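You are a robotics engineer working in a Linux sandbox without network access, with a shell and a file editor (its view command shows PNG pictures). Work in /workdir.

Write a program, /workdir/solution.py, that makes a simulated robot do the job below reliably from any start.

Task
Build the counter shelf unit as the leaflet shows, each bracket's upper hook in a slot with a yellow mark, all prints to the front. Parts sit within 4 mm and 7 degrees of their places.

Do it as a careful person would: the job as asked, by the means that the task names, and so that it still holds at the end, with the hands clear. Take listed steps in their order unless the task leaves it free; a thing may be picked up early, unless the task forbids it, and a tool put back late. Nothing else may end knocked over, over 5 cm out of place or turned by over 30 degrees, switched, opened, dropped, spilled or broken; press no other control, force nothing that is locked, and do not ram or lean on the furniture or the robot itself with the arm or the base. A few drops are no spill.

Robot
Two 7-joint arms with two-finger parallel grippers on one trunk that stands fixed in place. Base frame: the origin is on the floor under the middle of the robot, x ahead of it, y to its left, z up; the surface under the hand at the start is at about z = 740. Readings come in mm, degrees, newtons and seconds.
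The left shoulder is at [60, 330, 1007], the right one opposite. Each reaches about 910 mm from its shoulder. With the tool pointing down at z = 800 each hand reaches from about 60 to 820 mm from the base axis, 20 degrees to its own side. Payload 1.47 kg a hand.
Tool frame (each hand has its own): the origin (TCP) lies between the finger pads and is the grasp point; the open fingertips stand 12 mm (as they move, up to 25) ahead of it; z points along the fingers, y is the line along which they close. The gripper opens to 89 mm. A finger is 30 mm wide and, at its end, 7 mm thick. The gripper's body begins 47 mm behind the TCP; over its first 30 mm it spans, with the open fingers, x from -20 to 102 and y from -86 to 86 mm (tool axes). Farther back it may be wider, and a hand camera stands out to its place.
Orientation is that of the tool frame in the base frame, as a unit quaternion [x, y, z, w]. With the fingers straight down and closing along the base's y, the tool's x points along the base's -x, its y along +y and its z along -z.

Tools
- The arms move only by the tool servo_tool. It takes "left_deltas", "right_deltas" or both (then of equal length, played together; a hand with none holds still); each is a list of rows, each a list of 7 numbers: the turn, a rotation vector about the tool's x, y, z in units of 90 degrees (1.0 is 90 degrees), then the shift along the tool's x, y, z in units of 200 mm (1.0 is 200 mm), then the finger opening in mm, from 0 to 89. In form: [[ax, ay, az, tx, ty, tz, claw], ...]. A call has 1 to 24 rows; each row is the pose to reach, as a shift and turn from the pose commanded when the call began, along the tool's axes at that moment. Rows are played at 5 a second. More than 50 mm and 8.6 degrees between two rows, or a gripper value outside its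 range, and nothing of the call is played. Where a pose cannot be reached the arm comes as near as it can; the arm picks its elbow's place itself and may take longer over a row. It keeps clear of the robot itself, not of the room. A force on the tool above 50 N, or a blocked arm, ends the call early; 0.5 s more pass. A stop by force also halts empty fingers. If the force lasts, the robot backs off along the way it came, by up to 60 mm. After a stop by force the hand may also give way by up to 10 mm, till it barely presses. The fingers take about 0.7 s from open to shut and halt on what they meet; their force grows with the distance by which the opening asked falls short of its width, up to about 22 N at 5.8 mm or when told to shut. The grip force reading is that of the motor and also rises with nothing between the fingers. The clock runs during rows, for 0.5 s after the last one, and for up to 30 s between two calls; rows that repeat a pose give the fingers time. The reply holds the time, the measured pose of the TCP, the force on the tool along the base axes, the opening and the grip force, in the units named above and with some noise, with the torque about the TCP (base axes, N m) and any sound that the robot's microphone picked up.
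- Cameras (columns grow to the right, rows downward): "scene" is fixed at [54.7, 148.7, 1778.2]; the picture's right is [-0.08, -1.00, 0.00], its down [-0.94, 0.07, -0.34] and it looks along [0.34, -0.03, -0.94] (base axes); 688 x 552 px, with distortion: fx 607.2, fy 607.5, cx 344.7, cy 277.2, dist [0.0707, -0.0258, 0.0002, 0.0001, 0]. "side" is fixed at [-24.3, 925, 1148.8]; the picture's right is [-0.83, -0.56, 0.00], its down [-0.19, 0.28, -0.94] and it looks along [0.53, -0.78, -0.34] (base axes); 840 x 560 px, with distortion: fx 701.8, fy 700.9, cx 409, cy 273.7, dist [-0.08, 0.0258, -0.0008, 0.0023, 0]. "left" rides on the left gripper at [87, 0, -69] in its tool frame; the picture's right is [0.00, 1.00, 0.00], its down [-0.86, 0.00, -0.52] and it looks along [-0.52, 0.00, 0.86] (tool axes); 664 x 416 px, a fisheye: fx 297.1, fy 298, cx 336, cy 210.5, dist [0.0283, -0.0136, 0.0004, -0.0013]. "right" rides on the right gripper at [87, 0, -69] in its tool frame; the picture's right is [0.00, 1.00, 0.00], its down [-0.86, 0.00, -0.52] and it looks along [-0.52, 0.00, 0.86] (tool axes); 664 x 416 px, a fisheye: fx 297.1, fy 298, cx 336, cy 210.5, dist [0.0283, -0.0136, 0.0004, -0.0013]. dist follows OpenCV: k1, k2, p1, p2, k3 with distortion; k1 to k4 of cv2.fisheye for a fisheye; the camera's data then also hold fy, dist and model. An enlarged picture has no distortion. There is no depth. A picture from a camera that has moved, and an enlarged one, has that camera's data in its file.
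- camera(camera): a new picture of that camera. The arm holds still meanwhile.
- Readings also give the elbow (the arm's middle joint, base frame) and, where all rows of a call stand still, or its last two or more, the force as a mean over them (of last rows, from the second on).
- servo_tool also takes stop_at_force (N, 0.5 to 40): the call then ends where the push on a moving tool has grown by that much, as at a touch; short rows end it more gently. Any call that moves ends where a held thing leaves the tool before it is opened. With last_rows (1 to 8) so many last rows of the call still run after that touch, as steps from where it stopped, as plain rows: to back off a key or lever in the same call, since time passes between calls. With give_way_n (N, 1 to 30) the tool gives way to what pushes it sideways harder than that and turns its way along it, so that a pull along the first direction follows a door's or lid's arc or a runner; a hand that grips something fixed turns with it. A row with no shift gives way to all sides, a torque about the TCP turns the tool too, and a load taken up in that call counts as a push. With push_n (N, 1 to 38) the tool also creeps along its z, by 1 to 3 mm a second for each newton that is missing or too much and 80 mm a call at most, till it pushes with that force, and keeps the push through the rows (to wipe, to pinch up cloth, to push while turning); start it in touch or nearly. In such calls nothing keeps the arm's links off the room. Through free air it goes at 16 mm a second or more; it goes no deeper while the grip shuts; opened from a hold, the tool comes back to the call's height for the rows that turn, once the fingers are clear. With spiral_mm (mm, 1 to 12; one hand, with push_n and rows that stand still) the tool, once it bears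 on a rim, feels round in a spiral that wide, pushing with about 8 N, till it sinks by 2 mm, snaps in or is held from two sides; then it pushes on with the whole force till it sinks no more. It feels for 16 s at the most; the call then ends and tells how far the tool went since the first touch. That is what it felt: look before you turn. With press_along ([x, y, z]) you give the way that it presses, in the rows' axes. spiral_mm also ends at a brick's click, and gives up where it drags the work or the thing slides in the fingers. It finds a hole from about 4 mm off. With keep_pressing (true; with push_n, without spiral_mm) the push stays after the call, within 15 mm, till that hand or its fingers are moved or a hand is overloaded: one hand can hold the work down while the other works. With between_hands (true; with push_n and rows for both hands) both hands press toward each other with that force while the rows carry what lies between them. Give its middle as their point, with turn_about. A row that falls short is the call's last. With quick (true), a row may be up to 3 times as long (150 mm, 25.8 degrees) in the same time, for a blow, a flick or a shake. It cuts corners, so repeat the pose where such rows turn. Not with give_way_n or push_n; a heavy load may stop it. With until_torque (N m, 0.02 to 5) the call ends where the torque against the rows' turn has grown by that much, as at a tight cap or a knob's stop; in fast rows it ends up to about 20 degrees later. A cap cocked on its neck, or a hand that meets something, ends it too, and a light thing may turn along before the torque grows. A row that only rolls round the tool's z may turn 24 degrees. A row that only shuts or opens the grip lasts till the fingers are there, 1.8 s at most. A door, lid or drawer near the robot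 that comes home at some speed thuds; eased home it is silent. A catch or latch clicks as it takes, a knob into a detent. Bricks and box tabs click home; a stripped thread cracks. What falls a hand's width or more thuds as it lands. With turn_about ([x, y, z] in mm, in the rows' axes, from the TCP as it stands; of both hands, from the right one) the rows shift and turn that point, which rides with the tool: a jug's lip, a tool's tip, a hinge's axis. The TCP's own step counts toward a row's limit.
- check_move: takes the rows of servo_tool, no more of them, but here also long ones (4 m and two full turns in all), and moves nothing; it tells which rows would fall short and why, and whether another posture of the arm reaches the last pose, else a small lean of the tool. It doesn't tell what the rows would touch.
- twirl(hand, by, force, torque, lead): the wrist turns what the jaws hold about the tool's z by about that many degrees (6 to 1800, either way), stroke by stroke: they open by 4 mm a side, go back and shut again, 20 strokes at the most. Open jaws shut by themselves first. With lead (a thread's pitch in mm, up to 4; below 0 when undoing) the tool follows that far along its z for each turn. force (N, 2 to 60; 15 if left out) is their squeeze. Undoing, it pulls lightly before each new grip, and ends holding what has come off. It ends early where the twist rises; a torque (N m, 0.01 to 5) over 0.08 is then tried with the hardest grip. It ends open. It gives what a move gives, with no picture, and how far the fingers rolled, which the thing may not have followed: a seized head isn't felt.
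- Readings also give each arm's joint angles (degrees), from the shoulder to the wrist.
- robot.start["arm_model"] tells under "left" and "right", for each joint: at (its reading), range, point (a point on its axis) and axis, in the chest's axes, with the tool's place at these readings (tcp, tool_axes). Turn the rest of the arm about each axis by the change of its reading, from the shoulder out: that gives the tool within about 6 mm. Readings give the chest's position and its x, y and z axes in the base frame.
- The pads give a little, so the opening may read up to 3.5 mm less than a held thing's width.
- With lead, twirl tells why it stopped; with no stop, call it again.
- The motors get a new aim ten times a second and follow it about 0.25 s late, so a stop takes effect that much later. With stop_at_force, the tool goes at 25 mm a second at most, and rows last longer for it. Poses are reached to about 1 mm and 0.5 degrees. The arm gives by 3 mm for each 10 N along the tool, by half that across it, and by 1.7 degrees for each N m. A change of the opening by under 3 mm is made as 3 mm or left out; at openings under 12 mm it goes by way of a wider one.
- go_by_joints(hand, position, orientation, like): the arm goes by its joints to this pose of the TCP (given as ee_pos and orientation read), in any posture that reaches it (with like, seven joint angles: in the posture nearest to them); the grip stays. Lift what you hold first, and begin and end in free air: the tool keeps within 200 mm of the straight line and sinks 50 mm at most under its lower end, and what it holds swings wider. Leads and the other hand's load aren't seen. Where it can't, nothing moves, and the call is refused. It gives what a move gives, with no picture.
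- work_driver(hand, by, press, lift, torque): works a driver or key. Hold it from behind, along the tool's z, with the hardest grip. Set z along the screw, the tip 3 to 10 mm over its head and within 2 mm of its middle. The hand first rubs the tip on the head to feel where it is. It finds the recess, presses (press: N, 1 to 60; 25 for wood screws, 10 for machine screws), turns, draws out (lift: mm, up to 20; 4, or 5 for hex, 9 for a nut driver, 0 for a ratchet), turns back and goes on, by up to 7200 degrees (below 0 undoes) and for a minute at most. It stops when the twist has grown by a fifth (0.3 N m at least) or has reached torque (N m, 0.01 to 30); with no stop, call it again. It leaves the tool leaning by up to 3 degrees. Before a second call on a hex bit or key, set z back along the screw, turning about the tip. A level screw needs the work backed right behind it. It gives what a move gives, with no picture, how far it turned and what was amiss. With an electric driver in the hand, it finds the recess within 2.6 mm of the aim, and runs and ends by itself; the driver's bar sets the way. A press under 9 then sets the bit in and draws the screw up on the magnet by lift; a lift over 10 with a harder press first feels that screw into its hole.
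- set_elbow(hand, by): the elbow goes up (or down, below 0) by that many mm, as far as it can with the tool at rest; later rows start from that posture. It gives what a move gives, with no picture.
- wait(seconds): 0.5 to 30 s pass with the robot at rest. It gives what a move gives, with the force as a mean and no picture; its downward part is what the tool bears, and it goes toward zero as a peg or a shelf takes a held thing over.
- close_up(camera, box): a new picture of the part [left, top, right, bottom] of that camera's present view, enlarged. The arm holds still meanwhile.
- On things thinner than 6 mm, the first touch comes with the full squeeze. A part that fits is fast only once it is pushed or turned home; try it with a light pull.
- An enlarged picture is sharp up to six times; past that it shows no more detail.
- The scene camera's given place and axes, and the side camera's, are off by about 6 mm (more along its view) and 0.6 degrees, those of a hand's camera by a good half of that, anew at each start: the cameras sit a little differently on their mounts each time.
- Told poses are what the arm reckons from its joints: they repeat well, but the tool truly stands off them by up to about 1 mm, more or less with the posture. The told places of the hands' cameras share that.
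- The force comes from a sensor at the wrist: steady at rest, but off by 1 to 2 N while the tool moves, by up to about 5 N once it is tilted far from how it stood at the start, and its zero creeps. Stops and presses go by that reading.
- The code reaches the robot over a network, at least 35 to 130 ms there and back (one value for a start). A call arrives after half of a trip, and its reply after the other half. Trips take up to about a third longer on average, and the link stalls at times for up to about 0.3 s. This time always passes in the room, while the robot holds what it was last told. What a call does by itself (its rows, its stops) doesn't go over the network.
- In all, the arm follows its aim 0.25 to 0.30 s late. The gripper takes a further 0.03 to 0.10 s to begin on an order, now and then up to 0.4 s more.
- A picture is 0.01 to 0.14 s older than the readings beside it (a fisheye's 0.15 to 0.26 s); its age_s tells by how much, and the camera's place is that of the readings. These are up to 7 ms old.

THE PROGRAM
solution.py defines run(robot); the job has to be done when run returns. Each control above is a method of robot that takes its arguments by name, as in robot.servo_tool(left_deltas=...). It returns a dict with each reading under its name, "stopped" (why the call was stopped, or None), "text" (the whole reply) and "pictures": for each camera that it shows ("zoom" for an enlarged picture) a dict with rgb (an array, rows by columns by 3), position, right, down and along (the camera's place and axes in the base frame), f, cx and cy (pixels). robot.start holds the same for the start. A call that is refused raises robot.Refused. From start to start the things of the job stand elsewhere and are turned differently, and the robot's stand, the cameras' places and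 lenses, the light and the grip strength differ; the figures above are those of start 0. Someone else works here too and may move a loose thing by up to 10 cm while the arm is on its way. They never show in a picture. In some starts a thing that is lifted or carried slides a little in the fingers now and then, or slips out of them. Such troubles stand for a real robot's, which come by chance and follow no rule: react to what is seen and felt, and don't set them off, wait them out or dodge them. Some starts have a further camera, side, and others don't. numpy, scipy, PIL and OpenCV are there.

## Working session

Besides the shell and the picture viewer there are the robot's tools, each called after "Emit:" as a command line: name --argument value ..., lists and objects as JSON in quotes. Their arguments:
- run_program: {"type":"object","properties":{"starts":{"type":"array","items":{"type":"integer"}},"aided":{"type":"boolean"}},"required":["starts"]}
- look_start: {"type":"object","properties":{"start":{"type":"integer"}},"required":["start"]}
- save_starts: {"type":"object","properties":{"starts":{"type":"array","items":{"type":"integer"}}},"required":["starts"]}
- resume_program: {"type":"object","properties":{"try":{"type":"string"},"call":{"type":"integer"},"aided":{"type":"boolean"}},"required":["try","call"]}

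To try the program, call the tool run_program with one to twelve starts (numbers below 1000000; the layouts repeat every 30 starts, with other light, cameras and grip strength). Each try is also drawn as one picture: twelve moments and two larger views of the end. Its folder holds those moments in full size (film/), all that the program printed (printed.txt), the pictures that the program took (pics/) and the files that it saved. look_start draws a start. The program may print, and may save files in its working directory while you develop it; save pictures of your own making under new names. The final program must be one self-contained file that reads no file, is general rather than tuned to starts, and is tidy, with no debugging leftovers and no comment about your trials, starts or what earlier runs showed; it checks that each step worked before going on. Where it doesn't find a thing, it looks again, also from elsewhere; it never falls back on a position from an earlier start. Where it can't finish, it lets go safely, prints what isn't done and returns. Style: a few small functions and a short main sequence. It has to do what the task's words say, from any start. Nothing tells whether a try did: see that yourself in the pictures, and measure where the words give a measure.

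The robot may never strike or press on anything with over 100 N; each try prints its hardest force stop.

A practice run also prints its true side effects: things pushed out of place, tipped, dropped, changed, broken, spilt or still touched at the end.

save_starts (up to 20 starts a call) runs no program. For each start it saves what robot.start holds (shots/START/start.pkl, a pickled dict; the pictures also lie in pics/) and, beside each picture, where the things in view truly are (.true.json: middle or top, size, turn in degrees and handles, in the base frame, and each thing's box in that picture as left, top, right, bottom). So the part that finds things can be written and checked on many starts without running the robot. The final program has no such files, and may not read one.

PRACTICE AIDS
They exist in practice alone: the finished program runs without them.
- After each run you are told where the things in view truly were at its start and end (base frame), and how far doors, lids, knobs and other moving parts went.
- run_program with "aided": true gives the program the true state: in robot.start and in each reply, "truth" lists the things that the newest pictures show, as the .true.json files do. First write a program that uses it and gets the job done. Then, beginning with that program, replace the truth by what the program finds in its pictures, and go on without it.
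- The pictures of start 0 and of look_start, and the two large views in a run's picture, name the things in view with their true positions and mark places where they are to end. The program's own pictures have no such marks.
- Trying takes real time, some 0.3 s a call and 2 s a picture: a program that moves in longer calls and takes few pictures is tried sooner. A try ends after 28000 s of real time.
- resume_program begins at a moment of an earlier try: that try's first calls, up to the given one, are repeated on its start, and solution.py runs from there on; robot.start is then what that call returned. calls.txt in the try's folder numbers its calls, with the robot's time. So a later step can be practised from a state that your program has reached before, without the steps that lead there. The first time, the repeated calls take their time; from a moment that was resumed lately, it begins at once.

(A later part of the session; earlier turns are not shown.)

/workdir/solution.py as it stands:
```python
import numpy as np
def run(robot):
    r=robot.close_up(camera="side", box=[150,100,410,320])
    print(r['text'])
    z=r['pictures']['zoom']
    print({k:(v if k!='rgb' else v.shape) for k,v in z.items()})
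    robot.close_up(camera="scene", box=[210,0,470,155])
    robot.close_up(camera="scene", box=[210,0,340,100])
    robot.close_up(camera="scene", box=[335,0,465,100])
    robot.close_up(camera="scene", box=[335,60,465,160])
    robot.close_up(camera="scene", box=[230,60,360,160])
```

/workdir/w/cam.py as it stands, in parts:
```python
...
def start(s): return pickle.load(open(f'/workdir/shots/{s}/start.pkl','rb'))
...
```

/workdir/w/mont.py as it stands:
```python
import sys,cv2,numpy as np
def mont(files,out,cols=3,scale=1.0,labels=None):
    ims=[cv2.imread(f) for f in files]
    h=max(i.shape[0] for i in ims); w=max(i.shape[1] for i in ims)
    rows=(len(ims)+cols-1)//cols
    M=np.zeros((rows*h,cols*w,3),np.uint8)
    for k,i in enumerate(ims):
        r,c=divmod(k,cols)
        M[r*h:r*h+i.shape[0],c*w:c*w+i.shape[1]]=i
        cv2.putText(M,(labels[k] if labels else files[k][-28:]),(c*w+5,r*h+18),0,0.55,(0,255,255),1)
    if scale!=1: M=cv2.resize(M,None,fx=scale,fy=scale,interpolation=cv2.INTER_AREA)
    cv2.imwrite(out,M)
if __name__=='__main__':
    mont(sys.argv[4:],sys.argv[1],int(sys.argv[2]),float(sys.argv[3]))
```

View /workdir/w/m1.png

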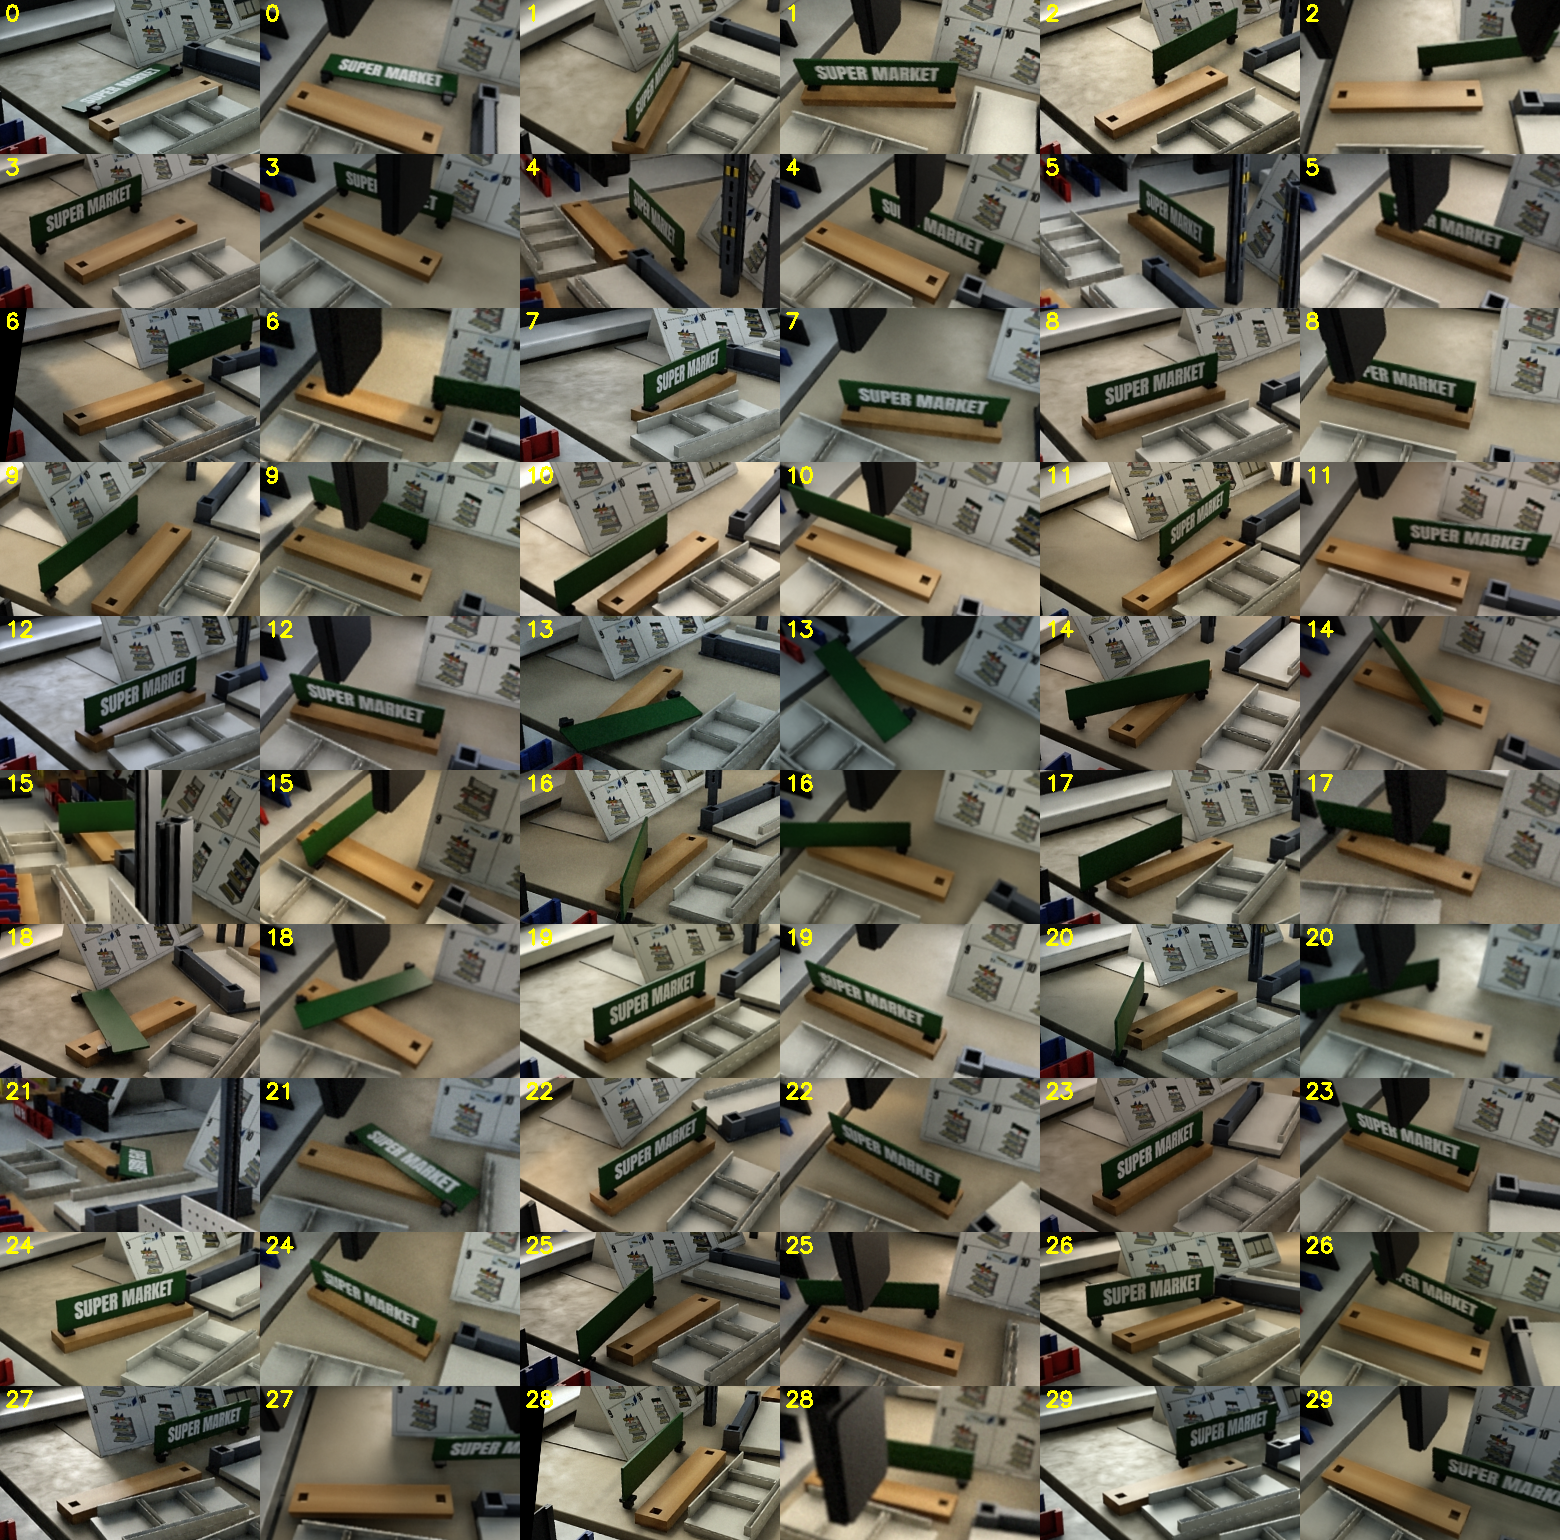

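```bash
cd /workdir
cat > w/xlib.py <<'E'
import numpy as np, cv2, pickle
from scipy.spatial.transform import Rotation as Rot
np.set_printoptions(precision=2,suppress=True,linewidth=200)
def frame(p=(0,0,0),R=None):
    T=np.eye(4); T[:3,3]=p
    if R is not None: T[:3,:3]=R
    return T
def turn(axis,deg): return frame(R=Rot.from_euler(axis,deg,degrees=True).as_matrix())
def shift(x=0,y=0,z=0): return frame((x,y,z))
inv=np.linalg.inv
def down(x,y,z,yaw=0,pitch=0,roll=0):
    return shift(x,y,z)@turn('z',yaw)@turn('y',180+pitch)@turn('x',roll)
CAM=frame((87,0,-69),np.array([[0,1,0],[-.8555,0,-.5178],[-.5178,0,.8555]]).T)
def project(p,X):
    X=np.asarray(X,float)
    R=np.array([p['right'],p['down'],p['along']],float)
    c=(X-p['position'])@R.T
    x,y,z=c[...,0],c[...,1],c[...,2]
    d=p.get('dist')
    if d is None:
        u,v=x/z,y/z
    elif p['model']=='fisheye':
        r=np.hypot(x,y)+1e-9; t=np.arctan2(r,z); t2=t*t
        td=t*(1+t2*(d[0]+t2*(d[1]+t2*(d[2]+t2*d[3]))))
        u,v=x/r*td,y/r*td
    else:
        a,b=x/z,y/z; r2=a*a+b*b; k=1+r2*(d[0]+r2*(d[1]+r2*d[4]))
        u=a*k+2*d[2]*a*b+d[3]*(r2+2*a*a); v=b*k+d[2]*(r2+2*b*b)+2*d[3]*a*b
    return np.stack([p['cx']+p['f']*u,p['cy']+p.get('fy',p['f'])*v],-1)
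class Arm:
    def __init__(s,robot,hand):
        s.robot=robot; s.hand=hand; s.r=robot.start; s.cmd=s.pose(); s.open=min(89,s.r[hand+'_opening']); s.lens=None
        s.lens=robot.start['pictures'].get(hand)
    def pose(s): return frame(s.r[s.hand+'_ee_pos'],Rot.from_quat(s.r[s.hand+'_orientation']).as_matrix())
    def go(s,T=None,opening=None,step=45,hold=0,say=True,**kw):
        T=s.cmd if T is None else T
        if opening is not None: s.open=opening
        while True:
            D=inv(s.cmd)@T; rv=Rot.from_matrix(D[:3,:3]).as_rotvec(degrees=True)
            n=int(max(1,np.ceil(np.linalg.norm(D[:3,3])/step),np.ceil(np.linalg.norm(rv)/8.3)))
            m=min(n,24-hold)
            rows=[list(rv*k/n/90)+list(D[:3,3]*k/n/200)+[s.open] for k in range(1,m+1)]
            if m==n: rows+=[rows[-1]]*hold
            s.r=s.robot.servo_tool(**{s.hand+'_deltas':rows},**kw)
            if s.r['stopped']:
                s.cmd=s.pose(); print('STOP',s.r['stopped']); break
            s.cmd=s.cmd@frame(D[:3,3]*m/n,Rot.from_rotvec(rv*m/n,degrees=True).as_matrix())
            if m==n: break
        E=inv(T)@s.pose()
        if say: print(s.hand,'t',s.r['time'],'at',s.pose()[:3,3],'err',E[:3,3],Rot.from_matrix(E[:3,:3]).as_rotvec(degrees=True),'F',s.r[s.hand+'_force'],'o',s.r[s.hand+'_opening'],'j',s.r[s.hand+'_joint angles'])
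        return s.r
    def pic(s):
        s.r=s.robot.camera(camera=s.hand); s.lens=s.r['pictures'][s.hand]; return s.lens
    def zoom(s,X,k=3):
        C=s.pose()@CAM
        p=dict(s.lens,position=C[:3,3],right=C[:3,0],down=C[:3,1],along=C[:3,2])
        u,v=project(p,X); h,w=s.lens['rgb'].shape[:2]
        bw,bh=w/k,h/k
        l=float(np.clip(u-bw/2,0,w-bw)); t=float(np.clip(v-bh/2,0,h-bh))
        s.r=s.robot.close_up(camera=s.hand,box=[int(l),int(t),int(l+bw),int(t+bh)])
        return s.r['pictures']['zoom']
def aim(target,dist,yaw=0,pitch=0,roll=0,off=12):
    """tool pose whose camera sees target at dist, off degrees above the optical axis (away from fingers)"""
    T=down(0,0,0,yaw,pitch,roll)
    C=T@CAM
    d=C[:3,:3]@np.array([0,-np.sin(np.radians(off)),np.cos(np.radians(off))])
    T[:3,3]=np.asarray(target)-d*dist-C[:3,3]
    return T
E
cat > w/e1.py <<'E'
def run(robot):
    L=Arm(robot,'left'); R=Arm(robot,'right')
    R.go(down(400,-300,1080))
    L.go(down(400,400,1080))
    B=np.array([488,205,770.])
    T=aim(B,260); L.go(T); L.pic(); L.zoom(B,1.8)
    L.zoom(B+[45,105,10],5); L.zoom(B+[-50,90,0],5)
    S=np.array([296,486,760.])
    L.go(aim(S,240,pitch=15)); L.pic(); L.zoom(S,1.8); L.zoom(S+[0,70,0],3.5)
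    H=np.array([650,370,770.])
    L.go(down(450,400,950)); L.go(aim(H,260,pitch=-20)); L.pic(); L.zoom(H,1.8); L.zoom(H+[-20,100,-15],5)
    L.go(down(400,400,1080))
    P=np.array([400,-47,780.])
    R.go(aim(P,300,pitch=-5)); R.pic(); R.zoom(P,2); R.zoom([270,-50,760],2)
    U=np.array([622,0,970.])
    R.go(down(450,-100,1080)); R.go(aim(U,200)); R.pic(); R.zoom(U,6); R.zoom([602,139,970],6)
    R.go(down(400,-100,1080)); R.go(aim([612,70,860],330,pitch=-40,yaw=35)); R.pic(); R.zoom([612,70,860],1.3)
    print(R.r['text'])
E
cat w/xlib.py w/e1.py > solution.py
```

```text
(no output)
```

Emit:
run_program --starts '[2]'

```text
start 2: the program crashed; ended at 6 s after 4 calls; force stops 0; side effects: none; picture: runs/005_start2/film.png
truly, at the start (base frame, mm): shelf base middle [488.0, 205.0, 761.0], turned -92.0 degrees; slotted upright middle [622.0, 0.0, 856.0], turned 4.0 degrees; back panel middle [408.0, -47.0, 794.0], turned -88.0 degrees; slotted upright middle [602.0, 139.0, 856.0], turned -124.0 degrees; back panel middle [463.0, -45.0, 794.0], turned -88.0 degrees; shelf bracket middle [312.0, 299.0, 765.0], turned -94.0 degrees; shelf divider middle [327.0, 330.0, 764.0], turned -4.0 degrees; shelf bracket middle [307.0, 238.0, 765.0], turned -94.0 degrees; shelf divider middle [323.0, 268.0, 764.0], turned -4.0 degrees; metal shelf middle [296.0, 486.0, 757.0], turned -96.0 degrees; price fence middle [313.0, -50.0, 761.0], turned -88.0 degrees; shelf bracket middle [303.0, 176.0, 765.0], turned -94.0 degrees; shelf divider middle [318.0, 206.0, 764.0], turned -4.0 degrees; shelf bracket middle [299.0, 114.0, 765.0], turned -94.0 degrees; shelf divider middle [314.0, 144.0, 764.0], turned -4.0 degrees; metal shelf middle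 [427.0, 489.0, 757.0], turned -92.0 degrees
truly, at the end (base frame, mm): shelf base middle [488.0, 205.0, 761.0], turned -92.0 degrees; slotted upright middle [622.0, 0.0, 856.0], turned 4.0 degrees; back panel middle [408.0, -47.0, 794.0], turned -88.0 degrees; slotted upright middle [602.0, 139.0, 856.0], turned -124.0 degrees; back panel middle [463.0, -45.0, 794.0], turned -88.0 degrees; shelf bracket middle [312.0, 299.0, 765.0], turned -94.0 degrees; shelf divider middle [327.0, 330.0, 764.0], turned -4.0 degrees; shelf bracket middle [307.0, 238.0, 765.0], turned -94.0 degrees; shelf divider middle [323.0, 268.0, 764.0], turned -4.0 degrees; metal shelf middle [296.0, 486.0, 757.0], turned -96.0 degrees; price fence middle [313.0, -50.0, 761.0], turned -88.0 degrees; shelf bracket middle [303.0, 176.0, 765.0], turned -94.0 degrees; shelf divider middle [318.0, 206.0, 764.0], turned -4.0 degrees; shelf bracket middle [299.0, 114.0, 765.0], turned -94.0 degrees; shelf divider middle [314.0, 144.0, 764.0], turned -4.0 degrees; metal shelf middle [427.0, 489.0, 757.0], turned -92.0 degrees
right t 2.6 at [ 400.  -299.6 1079.8] err [0.  0.4 0.2] [-0.    0.   -0.11] F [0.2, 0.0, -0.2] o 89.0 j [19.5, -27.2, -11.1, 123.7, -5.0, 83.1, -169.8]
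left t 3.8 at [ 399.2  400.1 1080.1] err [ 0.8  0.1 -0.1] [-0.11 -0.11 -0.11] F [0.2, 0.0, -0.4] o 89.0 j [-63.1, -34.9, 37.2, 122.1, 20.2, 87.0, 147.8]
left t 5.6 at [489.4 205.2 946.5] err [0.16 0.2  0.06] [-0.11  0.23 -0.11] F [-0.1, 0.8, 0.1] o 89.0 j [-76.9, -38.3, 79.8, 121.0, 39.7, 72.1, 165.8]
Traceback (most recent call last):
  File "solution.py", line 74, in run
    T=aim(B,260); L.go(T); L.pic(); L.zoom(B,1.8)
                                    ~~~~~~^^^^^^^
  File "solution.py", line 55, in zoom
    C=s.pose()@CAM
      ~~~~~~^^
  File "solution.py", line 34, in pose
    def pose(s): return frame(s.r[s.hand+'_ee_pos'],Rot.from_quat(s.r[s.hand+'_orientation']).as_matrix())
                              ~~~^^^^^^^^^^^^^^^^^^
KeyError: 'left_ee_pos'
```

```bash
cd /workdir; sed -i "s/s.r=s.robot.camera(camera=s.hand); s.lens=s.r\['pictures'\]\[s.hand\]; return s.lens/s.lens=s.robot.camera(camera=s.hand)['pictures'][s.hand]; return s.lens/; s/s.r=s.robot.close_up(camera=s.hand/r=s.robot.close_up(camera=s.hand/; s/return s.r\['pictures'\]\['zoom'\]/return r['pictures']['zoom']/" w/xlib.py; cat w/xlib.py w/e1.py > solution.py
```

```text
(no output)
```

Emit:
run_program --starts '[2]'

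```text
start 2: the program ran to its end; ended at 26 s after 30 calls; force stops 0; side effects: none; picture: runs/006_start2/film.png
truly, at the start (base frame, mm): shelf base middle [488.0, 205.0, 761.0], turned -92.0 degrees; slotted upright middle [622.0, 0.0, 856.0], turned 4.0 degrees; back panel middle [408.0, -47.0, 794.0], turned -88.0 degrees; slotted upright middle [602.0, 139.0, 856.0], turned -124.0 degrees; back panel middle [463.0, -45.0, 794.0], turned -88.0 degrees; shelf bracket middle [312.0, 299.0, 765.0], turned -94.0 degrees; shelf divider middle [327.0, 330.0, 764.0], turned -4.0 degrees; shelf bracket middle [307.0, 238.0, 765.0], turned -94.0 degrees; shelf divider middle [323.0, 268.0, 764.0], turned -4.0 degrees; metal shelf middle [296.0, 486.0, 757.0], turned -96.0 degrees; price fence middle [313.0, -50.0, 761.0], turned -88.0 degrees; shelf bracket middle [303.0, 176.0, 765.0], turned -94.0 degrees; shelf divider middle [318.0, 206.0, 764.0], turned -4.0 degrees; shelf bracket middle [299.0, 114.0, 765.0], turned -94.0 degrees; shelf divider middle [314.0, 144.0, 764.0], turned -4.0 degrees; metal shelf middle [427.0, 489.0, 757.0], turned -92.0 degrees
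truly, at the end (base frame, mm): shelf base middle [488.0, 205.0, 761.0], turned -92.0 degrees; slotted upright middle [622.0, 0.0, 856.0], turned 4.0 degrees; back panel middle [408.0, -47.0, 794.0], turned -88.0 degrees; slotted upright middle [602.0, 139.0, 856.0], turned -124.0 degrees; back panel middle [463.0, -45.0, 794.0], turned -88.0 degrees; shelf bracket middle [312.0, 299.0, 765.0], turned -94.0 degrees; shelf divider middle [327.0, 330.0, 764.0], turned -4.0 degrees; shelf bracket middle [307.0, 238.0, 765.0], turned -94.0 degrees; shelf divider middle [323.0, 268.0, 764.0], turned -4.0 degrees; metal shelf middle [296.0, 486.0, 757.0], turned -96.0 degrees; price fence middle [313.0, -50.0, 761.0], turned -88.0 degrees; shelf bracket middle [303.0, 176.0, 765.0], turned -94.0 degrees; shelf divider middle [318.0, 206.0, 764.0], turned -4.0 degrees; shelf bracket middle [299.0, 114.0, 765.0], turned -94.0 degrees; shelf divider middle [314.0, 144.0, 764.0], turned -4.0 degrees; metal shelf middle [427.0, 489.0, 757.0], turned -92.0 degrees
 j [19.5, -27.2, -11.1, 123.7, -5.0, 83.1, -169.8]
left t 3.8 at [ 399.9  400.2 1079.6] err [0.1 0.2 0.4] [-0.11 -0.11 -0.11] F [0.1, 0.1, -0.5] o 89.0 j [-63.2, -34.8, 37.3, 122.1, 20.2, 86.8, 147.8]
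left t 5.6 at [489.1 205.5 946.4] err [0.46 0.5  0.16] [-0.23  0.23 -0.23] F [0.3, 1.0, 0.1] o 89.0 j [-76.8, -38.3, 79.7, 121.0, 39.7, 72.1, 165.8]
left t 8.3 at [343.9 486.3 910.3] err [0.76 0.3  0.09] [ 0.24 -0.07 -0.08] F [-0.3, 0.3, -0.5] o 89.0 j [-90.1, -28.2, 60.6, 138.4, 16.9, 70.3, 137.0]
left t 10.0 at [450.5 399.3 949.9] err [-0.5 -0.7  0.1] [-0.11  0.23 -0.23] F [0.2, -0.1, 0.0] o 89.0 j [-81.6, -31.5, 63.3, 131.6, 30.3, 67.2, 145.3]
left t 11.4 at [591.4 370.2 936.7] err [-0.39  0.2  -0.13] [0.   0.08 0.  ] F [-0.2, 0.3, 0.0] o 89.0 j [-102.8, -21.8, 94.2, 124.7, 38.9, 38.9, 147.8]
left t 13.5 at [ 400.   400.2 1080.1] err [ 0.   0.2 -0.1] [-0.11 -0.23  0.11] F [0.3, 0.5, 0.1] o 89.0 j [-72.1, -39.1, 42.1, 121.6, 25.0, 89.4, 142.7]
right t 16.1 at [370.2 -49.1 992.8] err [-0.45 -2.1  -0.25] [-0.1   0.07  0.35] F [0.2, 0.4, -0.3] o 89.0 j [31.0, -13.7, 11.8, 127.7, -0.5, 62.1, -136.9]
right t 18.4 at [ 449.2  -99.3 1080.3] err [ 0.8  0.7 -0.3] [0. 0. 0.] F [0.1, 0.0, -0.3] o 89.0 j [26.2, -5.1, 4.2, 104.0, 0.4, 81.1, -149.7]
right t 21.1 at [ 613.2  -15.4 1087.6] err [ 30.08 -15.4    2.29] [-0.    0.   -0.11] F [0.1, 0.0, -0.2] o 89.0 j [28.6, 48.8, 4.0, 24.4, -3.1, 106.9, -149.7]
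right t 23.4 at [ 369.1 -116.3 1077.7] err [ 30.9 -16.3   2.3] [-0.11 -0.23  0.  ] F [0.3, -0.1, -0.7] o 89.0 j [26.8, -20.2, 6.5, 118.9, 2.2, 81.0, -147.5]
right t 25.4 at [ 440.   -44.8 1029.9] err [ 27.72   4.62 -20.37] [ 0.18  0.11 -0.08] F [1.0, 1.5, -1.9] o 89.0 j [39.8, -23.6, -3.2, 147.3, -8.4, 16.6, -171.4]
time: 25.4
left_ee_pos: [400.1, 400.0, 1080.0]
left_orientation: [0.001, 1.0, 0.0, -0.001]
left_force: [0.4, 0.2, -0.1]
left_ft_torque: [-0.04, 0.04, 0.0]
left_opening: 89.0
left_finger_force: 0.0
left_joint angles: [-72.2, -38.9, 42.3, 121.3, 24.9, 89.6, 142.7]
left_elbow: [47.1, 173.0, 1259.1]
right_ee_pos: [440.0, -44.8, 1029.9]
right_orientation: [-0.283, 0.897, 0.101, 0.326]
right_force: [1.0, 1.5, -1.9]
right_ft_torque: [-0.11, 0.03, -0.01]
right_opening: 89.0
right_finger_force: 0.0
right_joint angles: [39.8, -23.6, -3.2, 147.3, -8.4, 16.6, -171.4]
right_elbow: [8.9, -377.1, 1295.9]
right joints allow a turn about the tool's z of: [360.0, -40.0]
chest position: [0.1, -0.0, 1007.1]
chest axes: [[1.0, 0.0, -0.0001], [0.0, 1.0, 0.0], [0.0001, 0.0, 1.0]]
```

```bash
cd /workdir; d=$(ls -d runs/* | tail -1); ls $d/pics/*.png;  python3 w/mont.py w/m1.png 3 1 $(ls $d/pics/*.png | grep -v 000_ | head -9);  python3 w/mont.py w/m2.png 3 1 $(ls $d/pics/*.png | grep -v 000_ | tail -n +10)
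```

```text
runs/006_start2/pics/000_left.png
runs/006_start2/pics/000_right.png
runs/006_start2/pics/000_scene.png
runs/006_start2/pics/000_side.png
runs/006_start2/pics/005_left.png
runs/006_start2/pics/006_zoom.png
runs/006_start2/pics/007_zoom.png
runs/006_start2/pics/008_zoom.png
runs/006_start2/pics/010_left.png
runs/006_start2/pics/011_zoom.png
runs/006_start2/pics/012_zoom.png
runs/006_start2/pics/016_left.png
runs/006_start2/pics/017_zoom.png
runs/006_start2/pics/018_zoom.png
runs/006_start2/pics/021_right.png
runs/006_start2/pics/022_zoom.png
runs/006_start2/pics/023_zoom.png
runs/006_start2/pics/027_right.png
runs/006_start2/pics/028_zoom.png
runs/006_start2/pics/029_zoom.png
runs/006_start2/pics/033_right.png
runs/006_start2/pics/034_zoom.png
```

View /workdir/w/m1.png

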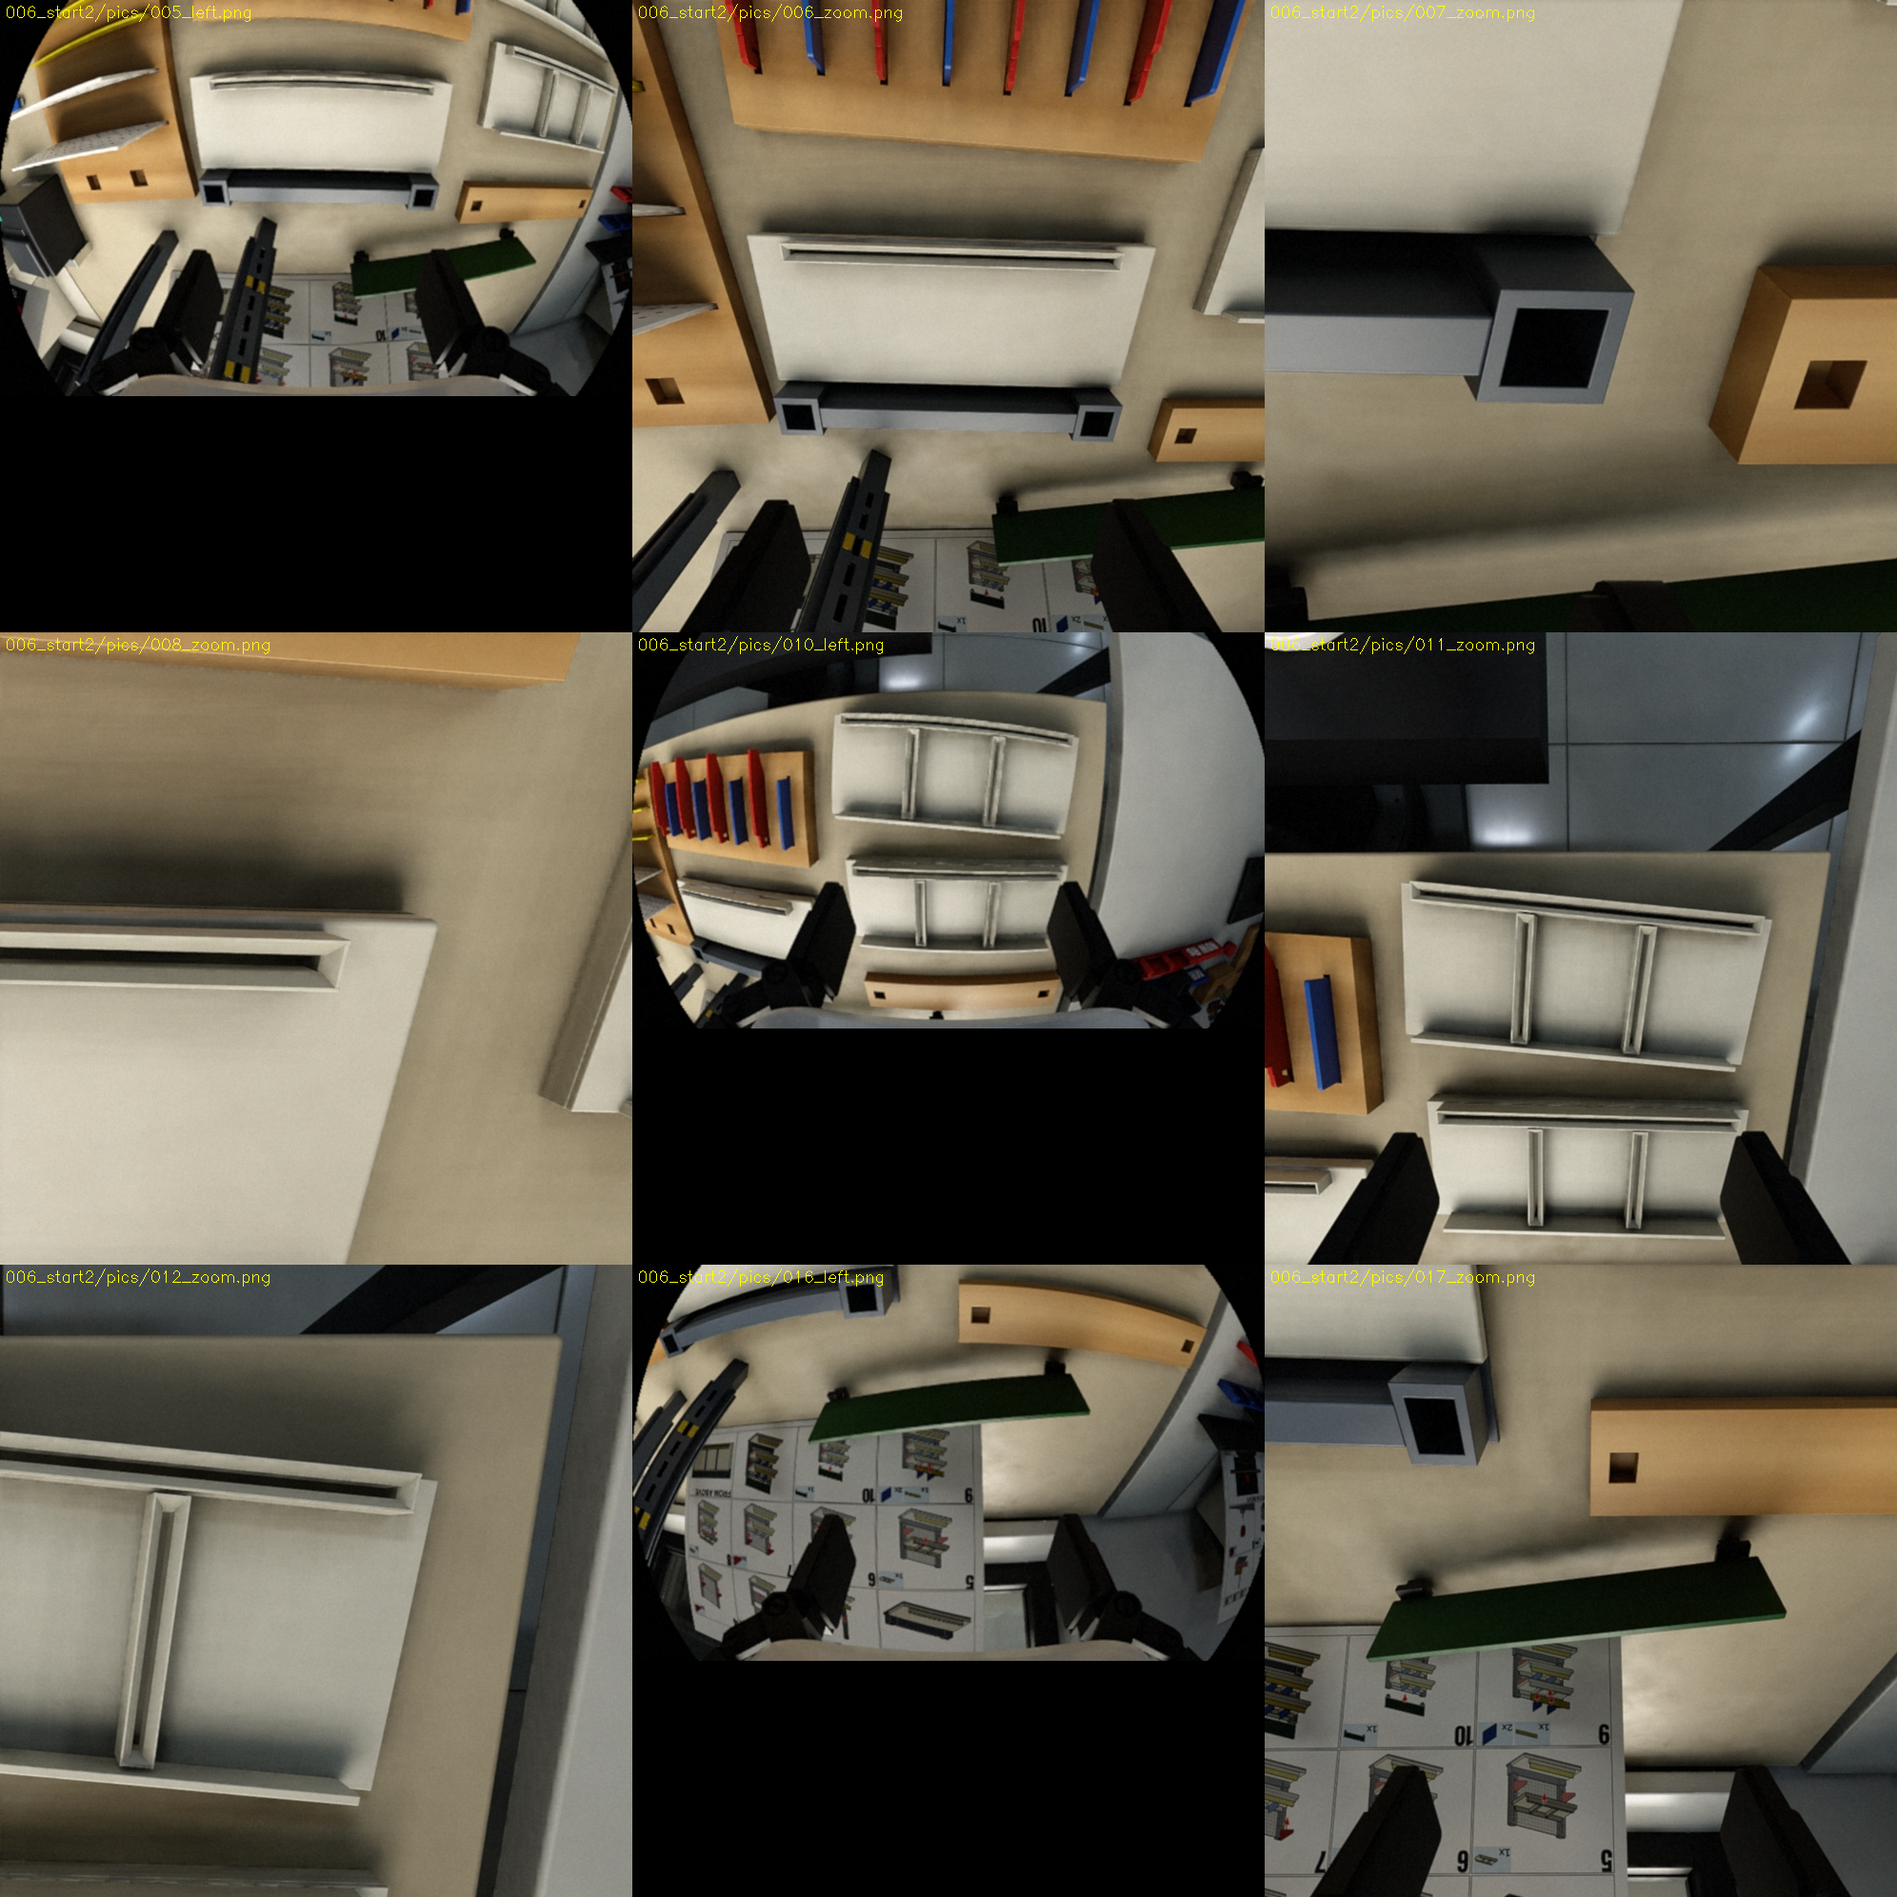

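View /workdir/w/m2.png

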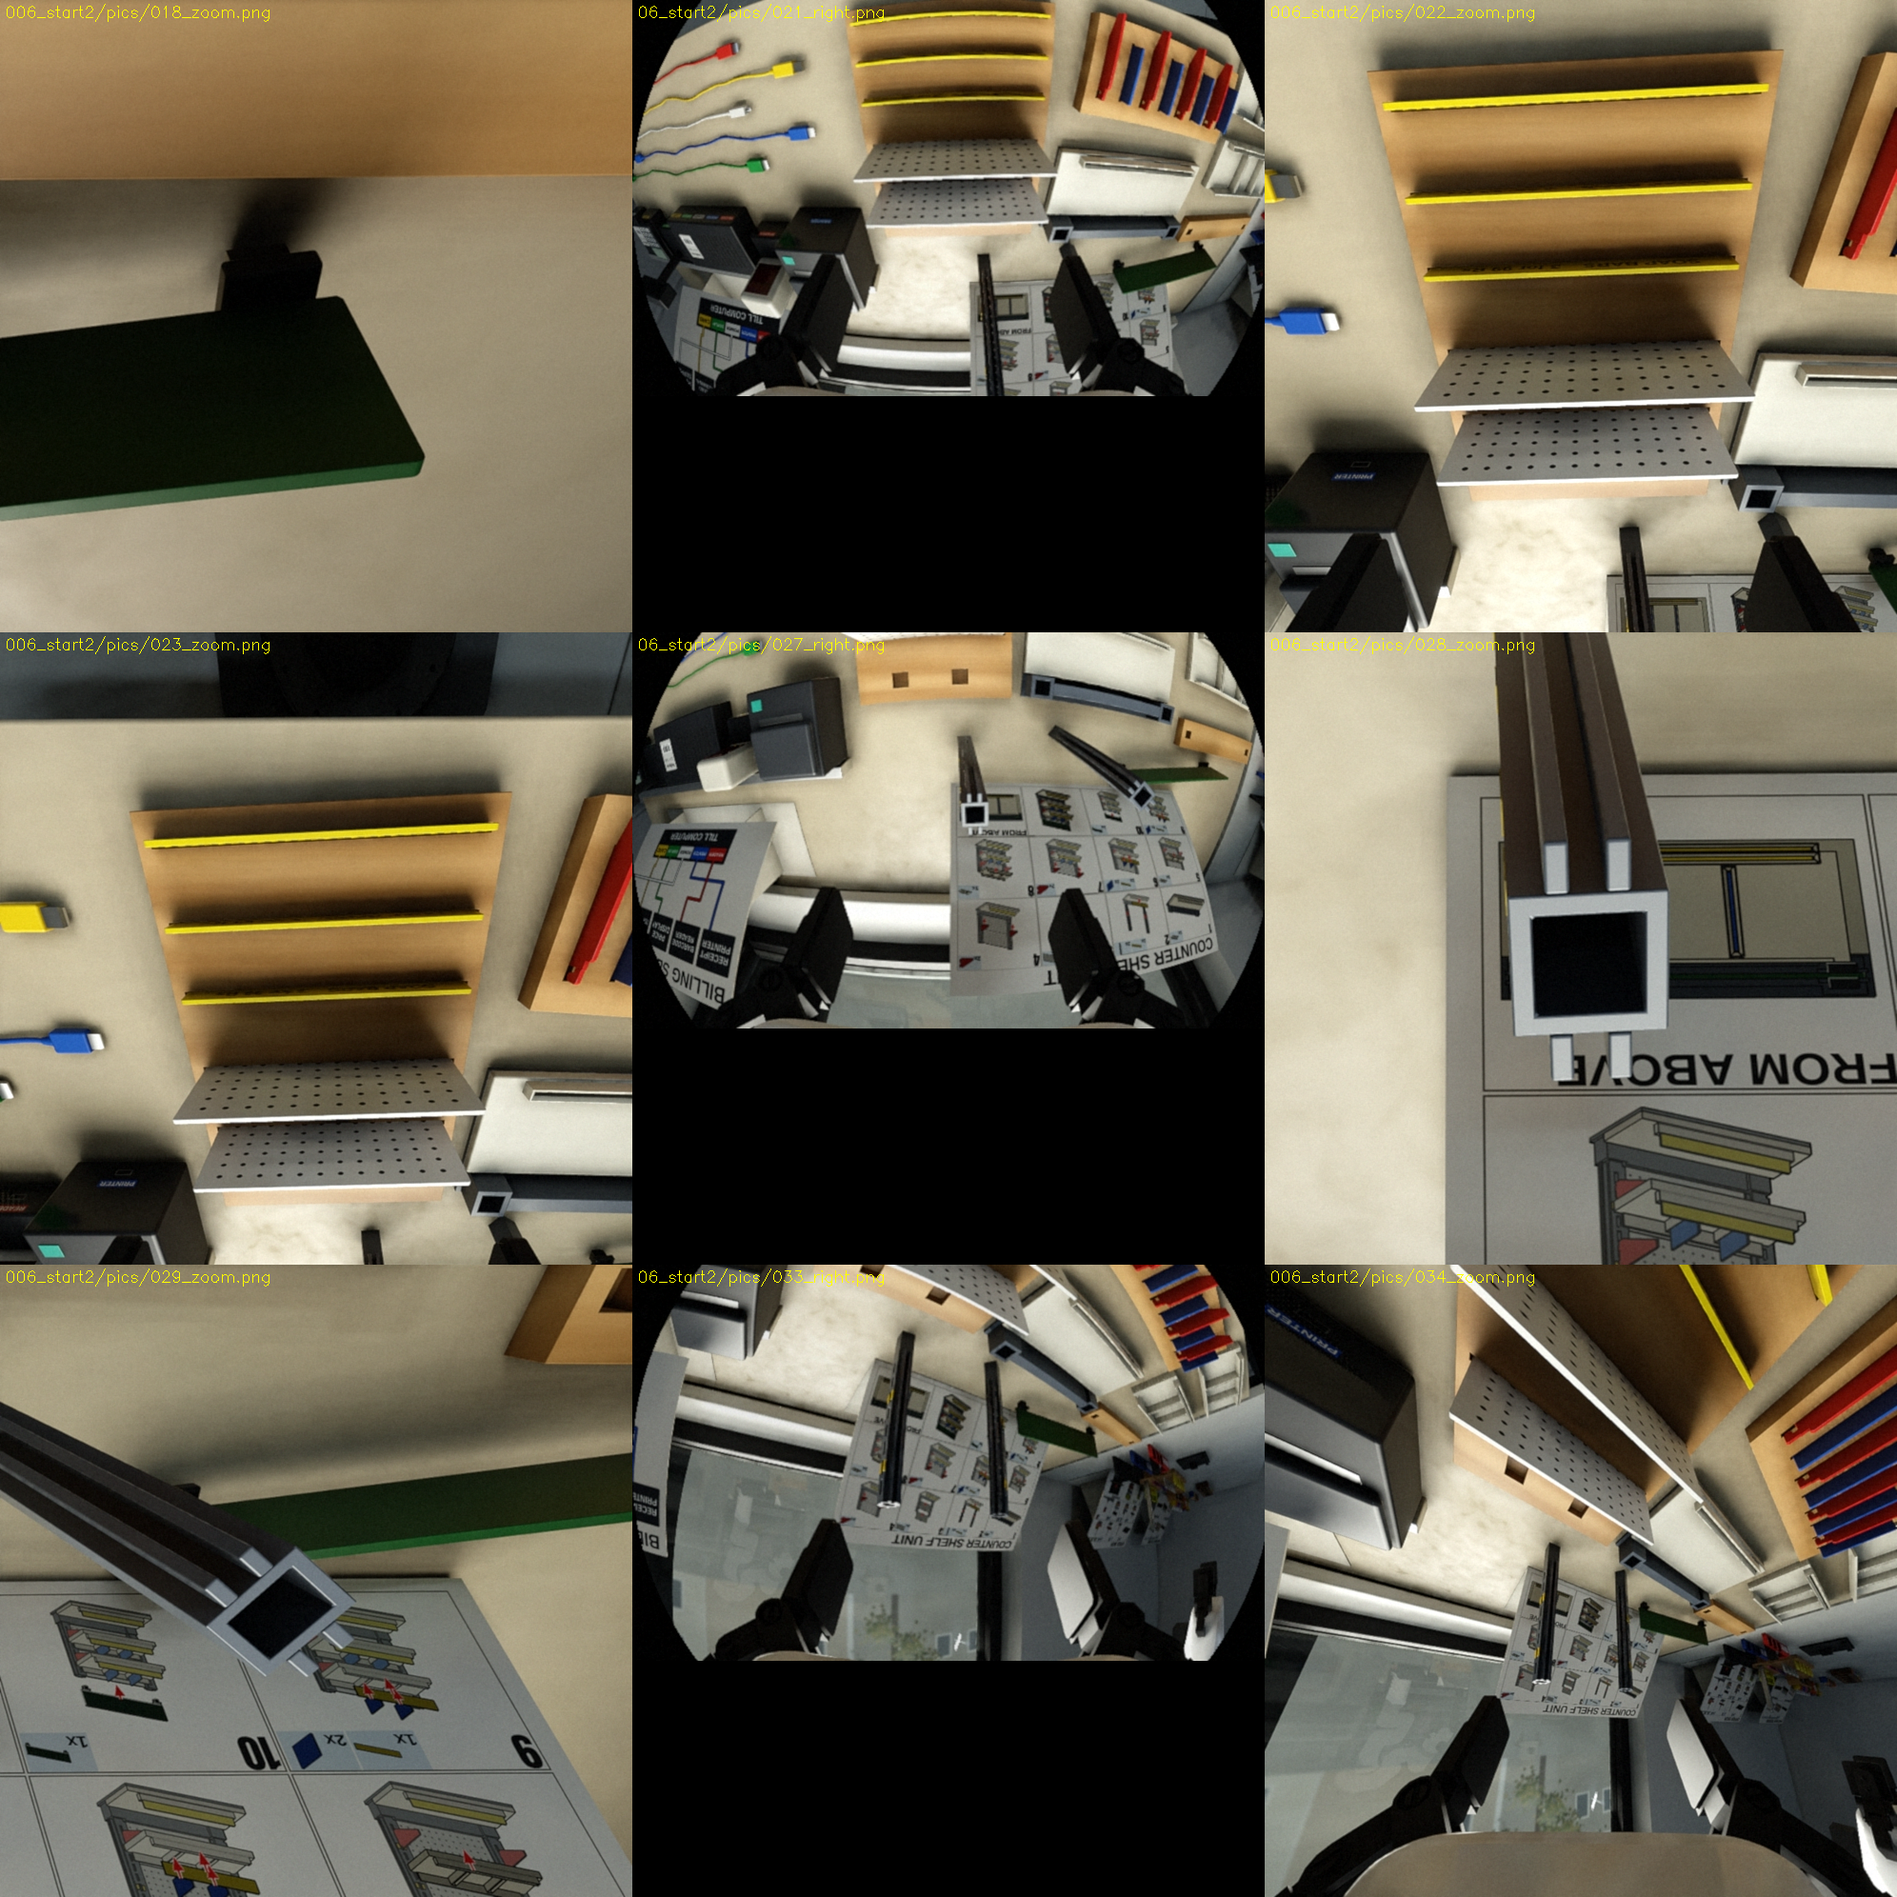

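```bash
cd /workdir; cat >> w/xlib.py <<'E'
def tool(p,heading=0,tilt=0,spin=0):
    """tool z leans by tilt toward heading; spin 0 = camera on the far/upper side"""
    return frame(p)@turn('z',heading)@turn('y',-tilt)@turn('x',180)@turn('z',spin)
def aim2(target,dist,heading,tilt,spin=0,off=12):
    T=tool((0,0,0),heading,tilt,spin); C=T@CAM
    d=C[:3,:3]@np.array([0,-np.sin(np.radians(off)),np.cos(np.radians(off))])
    T[:3,3]=np.asarray(target)-d*dist-C[:3,3]
    return T
def joints(s,T,like=None):
    kw={} if like is None else {'like':like}
    s.r=s.robot.go_by_joints(hand=s.hand,position=list(T[:3,3]),orientation=list(Rot.from_matrix(T[:3,:3]).as_quat()),**kw)
    s.cmd=T.copy(); print('JOINTS',s.hand,s.r['time'],s.pose()[:3,3],s.r[s.hand+'_joint angles'],s.r['stopped'])
Arm.joints=joints
def check(s,Ts):
    rows=[]
    for T in Ts:
        D=inv(s.cmd)@T; rv=Rot.from_matrix(D[:3,:3]).as_rotvec(degrees=True)
        rows.append(list(rv/90)+list(D[:3,3]/200)+[s.open])
    r=s.robot.check_move(**{s.hand+'_deltas':rows}); print('CHECK',r); return r
Arm.check=check
E
cat > w/e2.py <<'E'
def run(robot):
    L=Arm(robot,'left'); R=Arm(robot,'right')
    R.go(down(380,-250,1050)); L.go(down(380,380,1050))
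    R.check([down(380,-250,1000),down(800,-250,1000)])
    R.check([down(380,-250,1000,yaw=60),down(380,-250,1000,yaw=120)])
    R.joints(tool((380,-200,1050),20,0,0),like=[20,-15,0,115,0,80,0])
    P=np.array([400,200,930.])
    R.go(aim2(P,200,90,85,off=20))
    # bracket
    L.go(down(312,299,900,yaw=-4),opening=22); L.pic(); L.zoom([312,299,780],3)
    L.go(down(312,299,793,yaw=-4),step=30); L.go(opening=0); print(L.r['text']); L.pic()
    L.go(down(312,299,900,yaw=-4),step=30); L.go(down(400,200,955,yaw=0),hold=3); L.pic(); L.zoom([400,200,930],2)
    R.pic(); R.zoom(P,3.5); R.zoom(P+[35,0,0],6); R.zoom(P+[0,0,70],1.5)
    L.go(down(312,299,900,yaw=-4)); L.go(down(312,299,793.5,yaw=-4),step=20,stop_at_force=8); L.go(opening=22); L.go(down(312,299,900,yaw=-4))
    # divider
    L.go(down(327,330,900,yaw=-4)); L.go(down(327,330,793,yaw=-4),step=30); L.go(opening=0)
    L.go(down(327,330,900,yaw=-4),step=30); L.go(down(400,200,955,yaw=0),hold=3)
    R.zoom(P,3.5)
    L.go(down(327,330,900,yaw=-4)); L.go(down(327,330,793.5,yaw=-4),step=20,stop_at_force=8); L.go(opening=22); L.go(down(327,330,900,yaw=-4))
    # shelf by ribs
    L.go(down(427,489,900,yaw=-2),opening=89); L.go(down(427,489,790,yaw=-2)); L.go(down(427,489,750,yaw=-2),stop_at_force=5)
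    print(L.r['text'])
    L.go(shift(z=3)@L.pose()); L.pic(); L.go(opening=0); print(L.r['text'])
    L.go(down(427,489,900,yaw=-2),step=30); L.go(down(400,280,960,yaw=0),hold=3); print(L.r['text']); L.pic()
    R.pic(); R.zoom([400,170,945],3)
    L.go(down(400,250,990,yaw=0,roll=0)); R.go(aim2([400,250,975],230,90,130,off=20)); R.pic(); R.zoom([400,230,975],1.6);R.zoom([400,150,975],3)
E
cat w/xlib.py w/e2.py > solution.py
```

```text
(no output)
```

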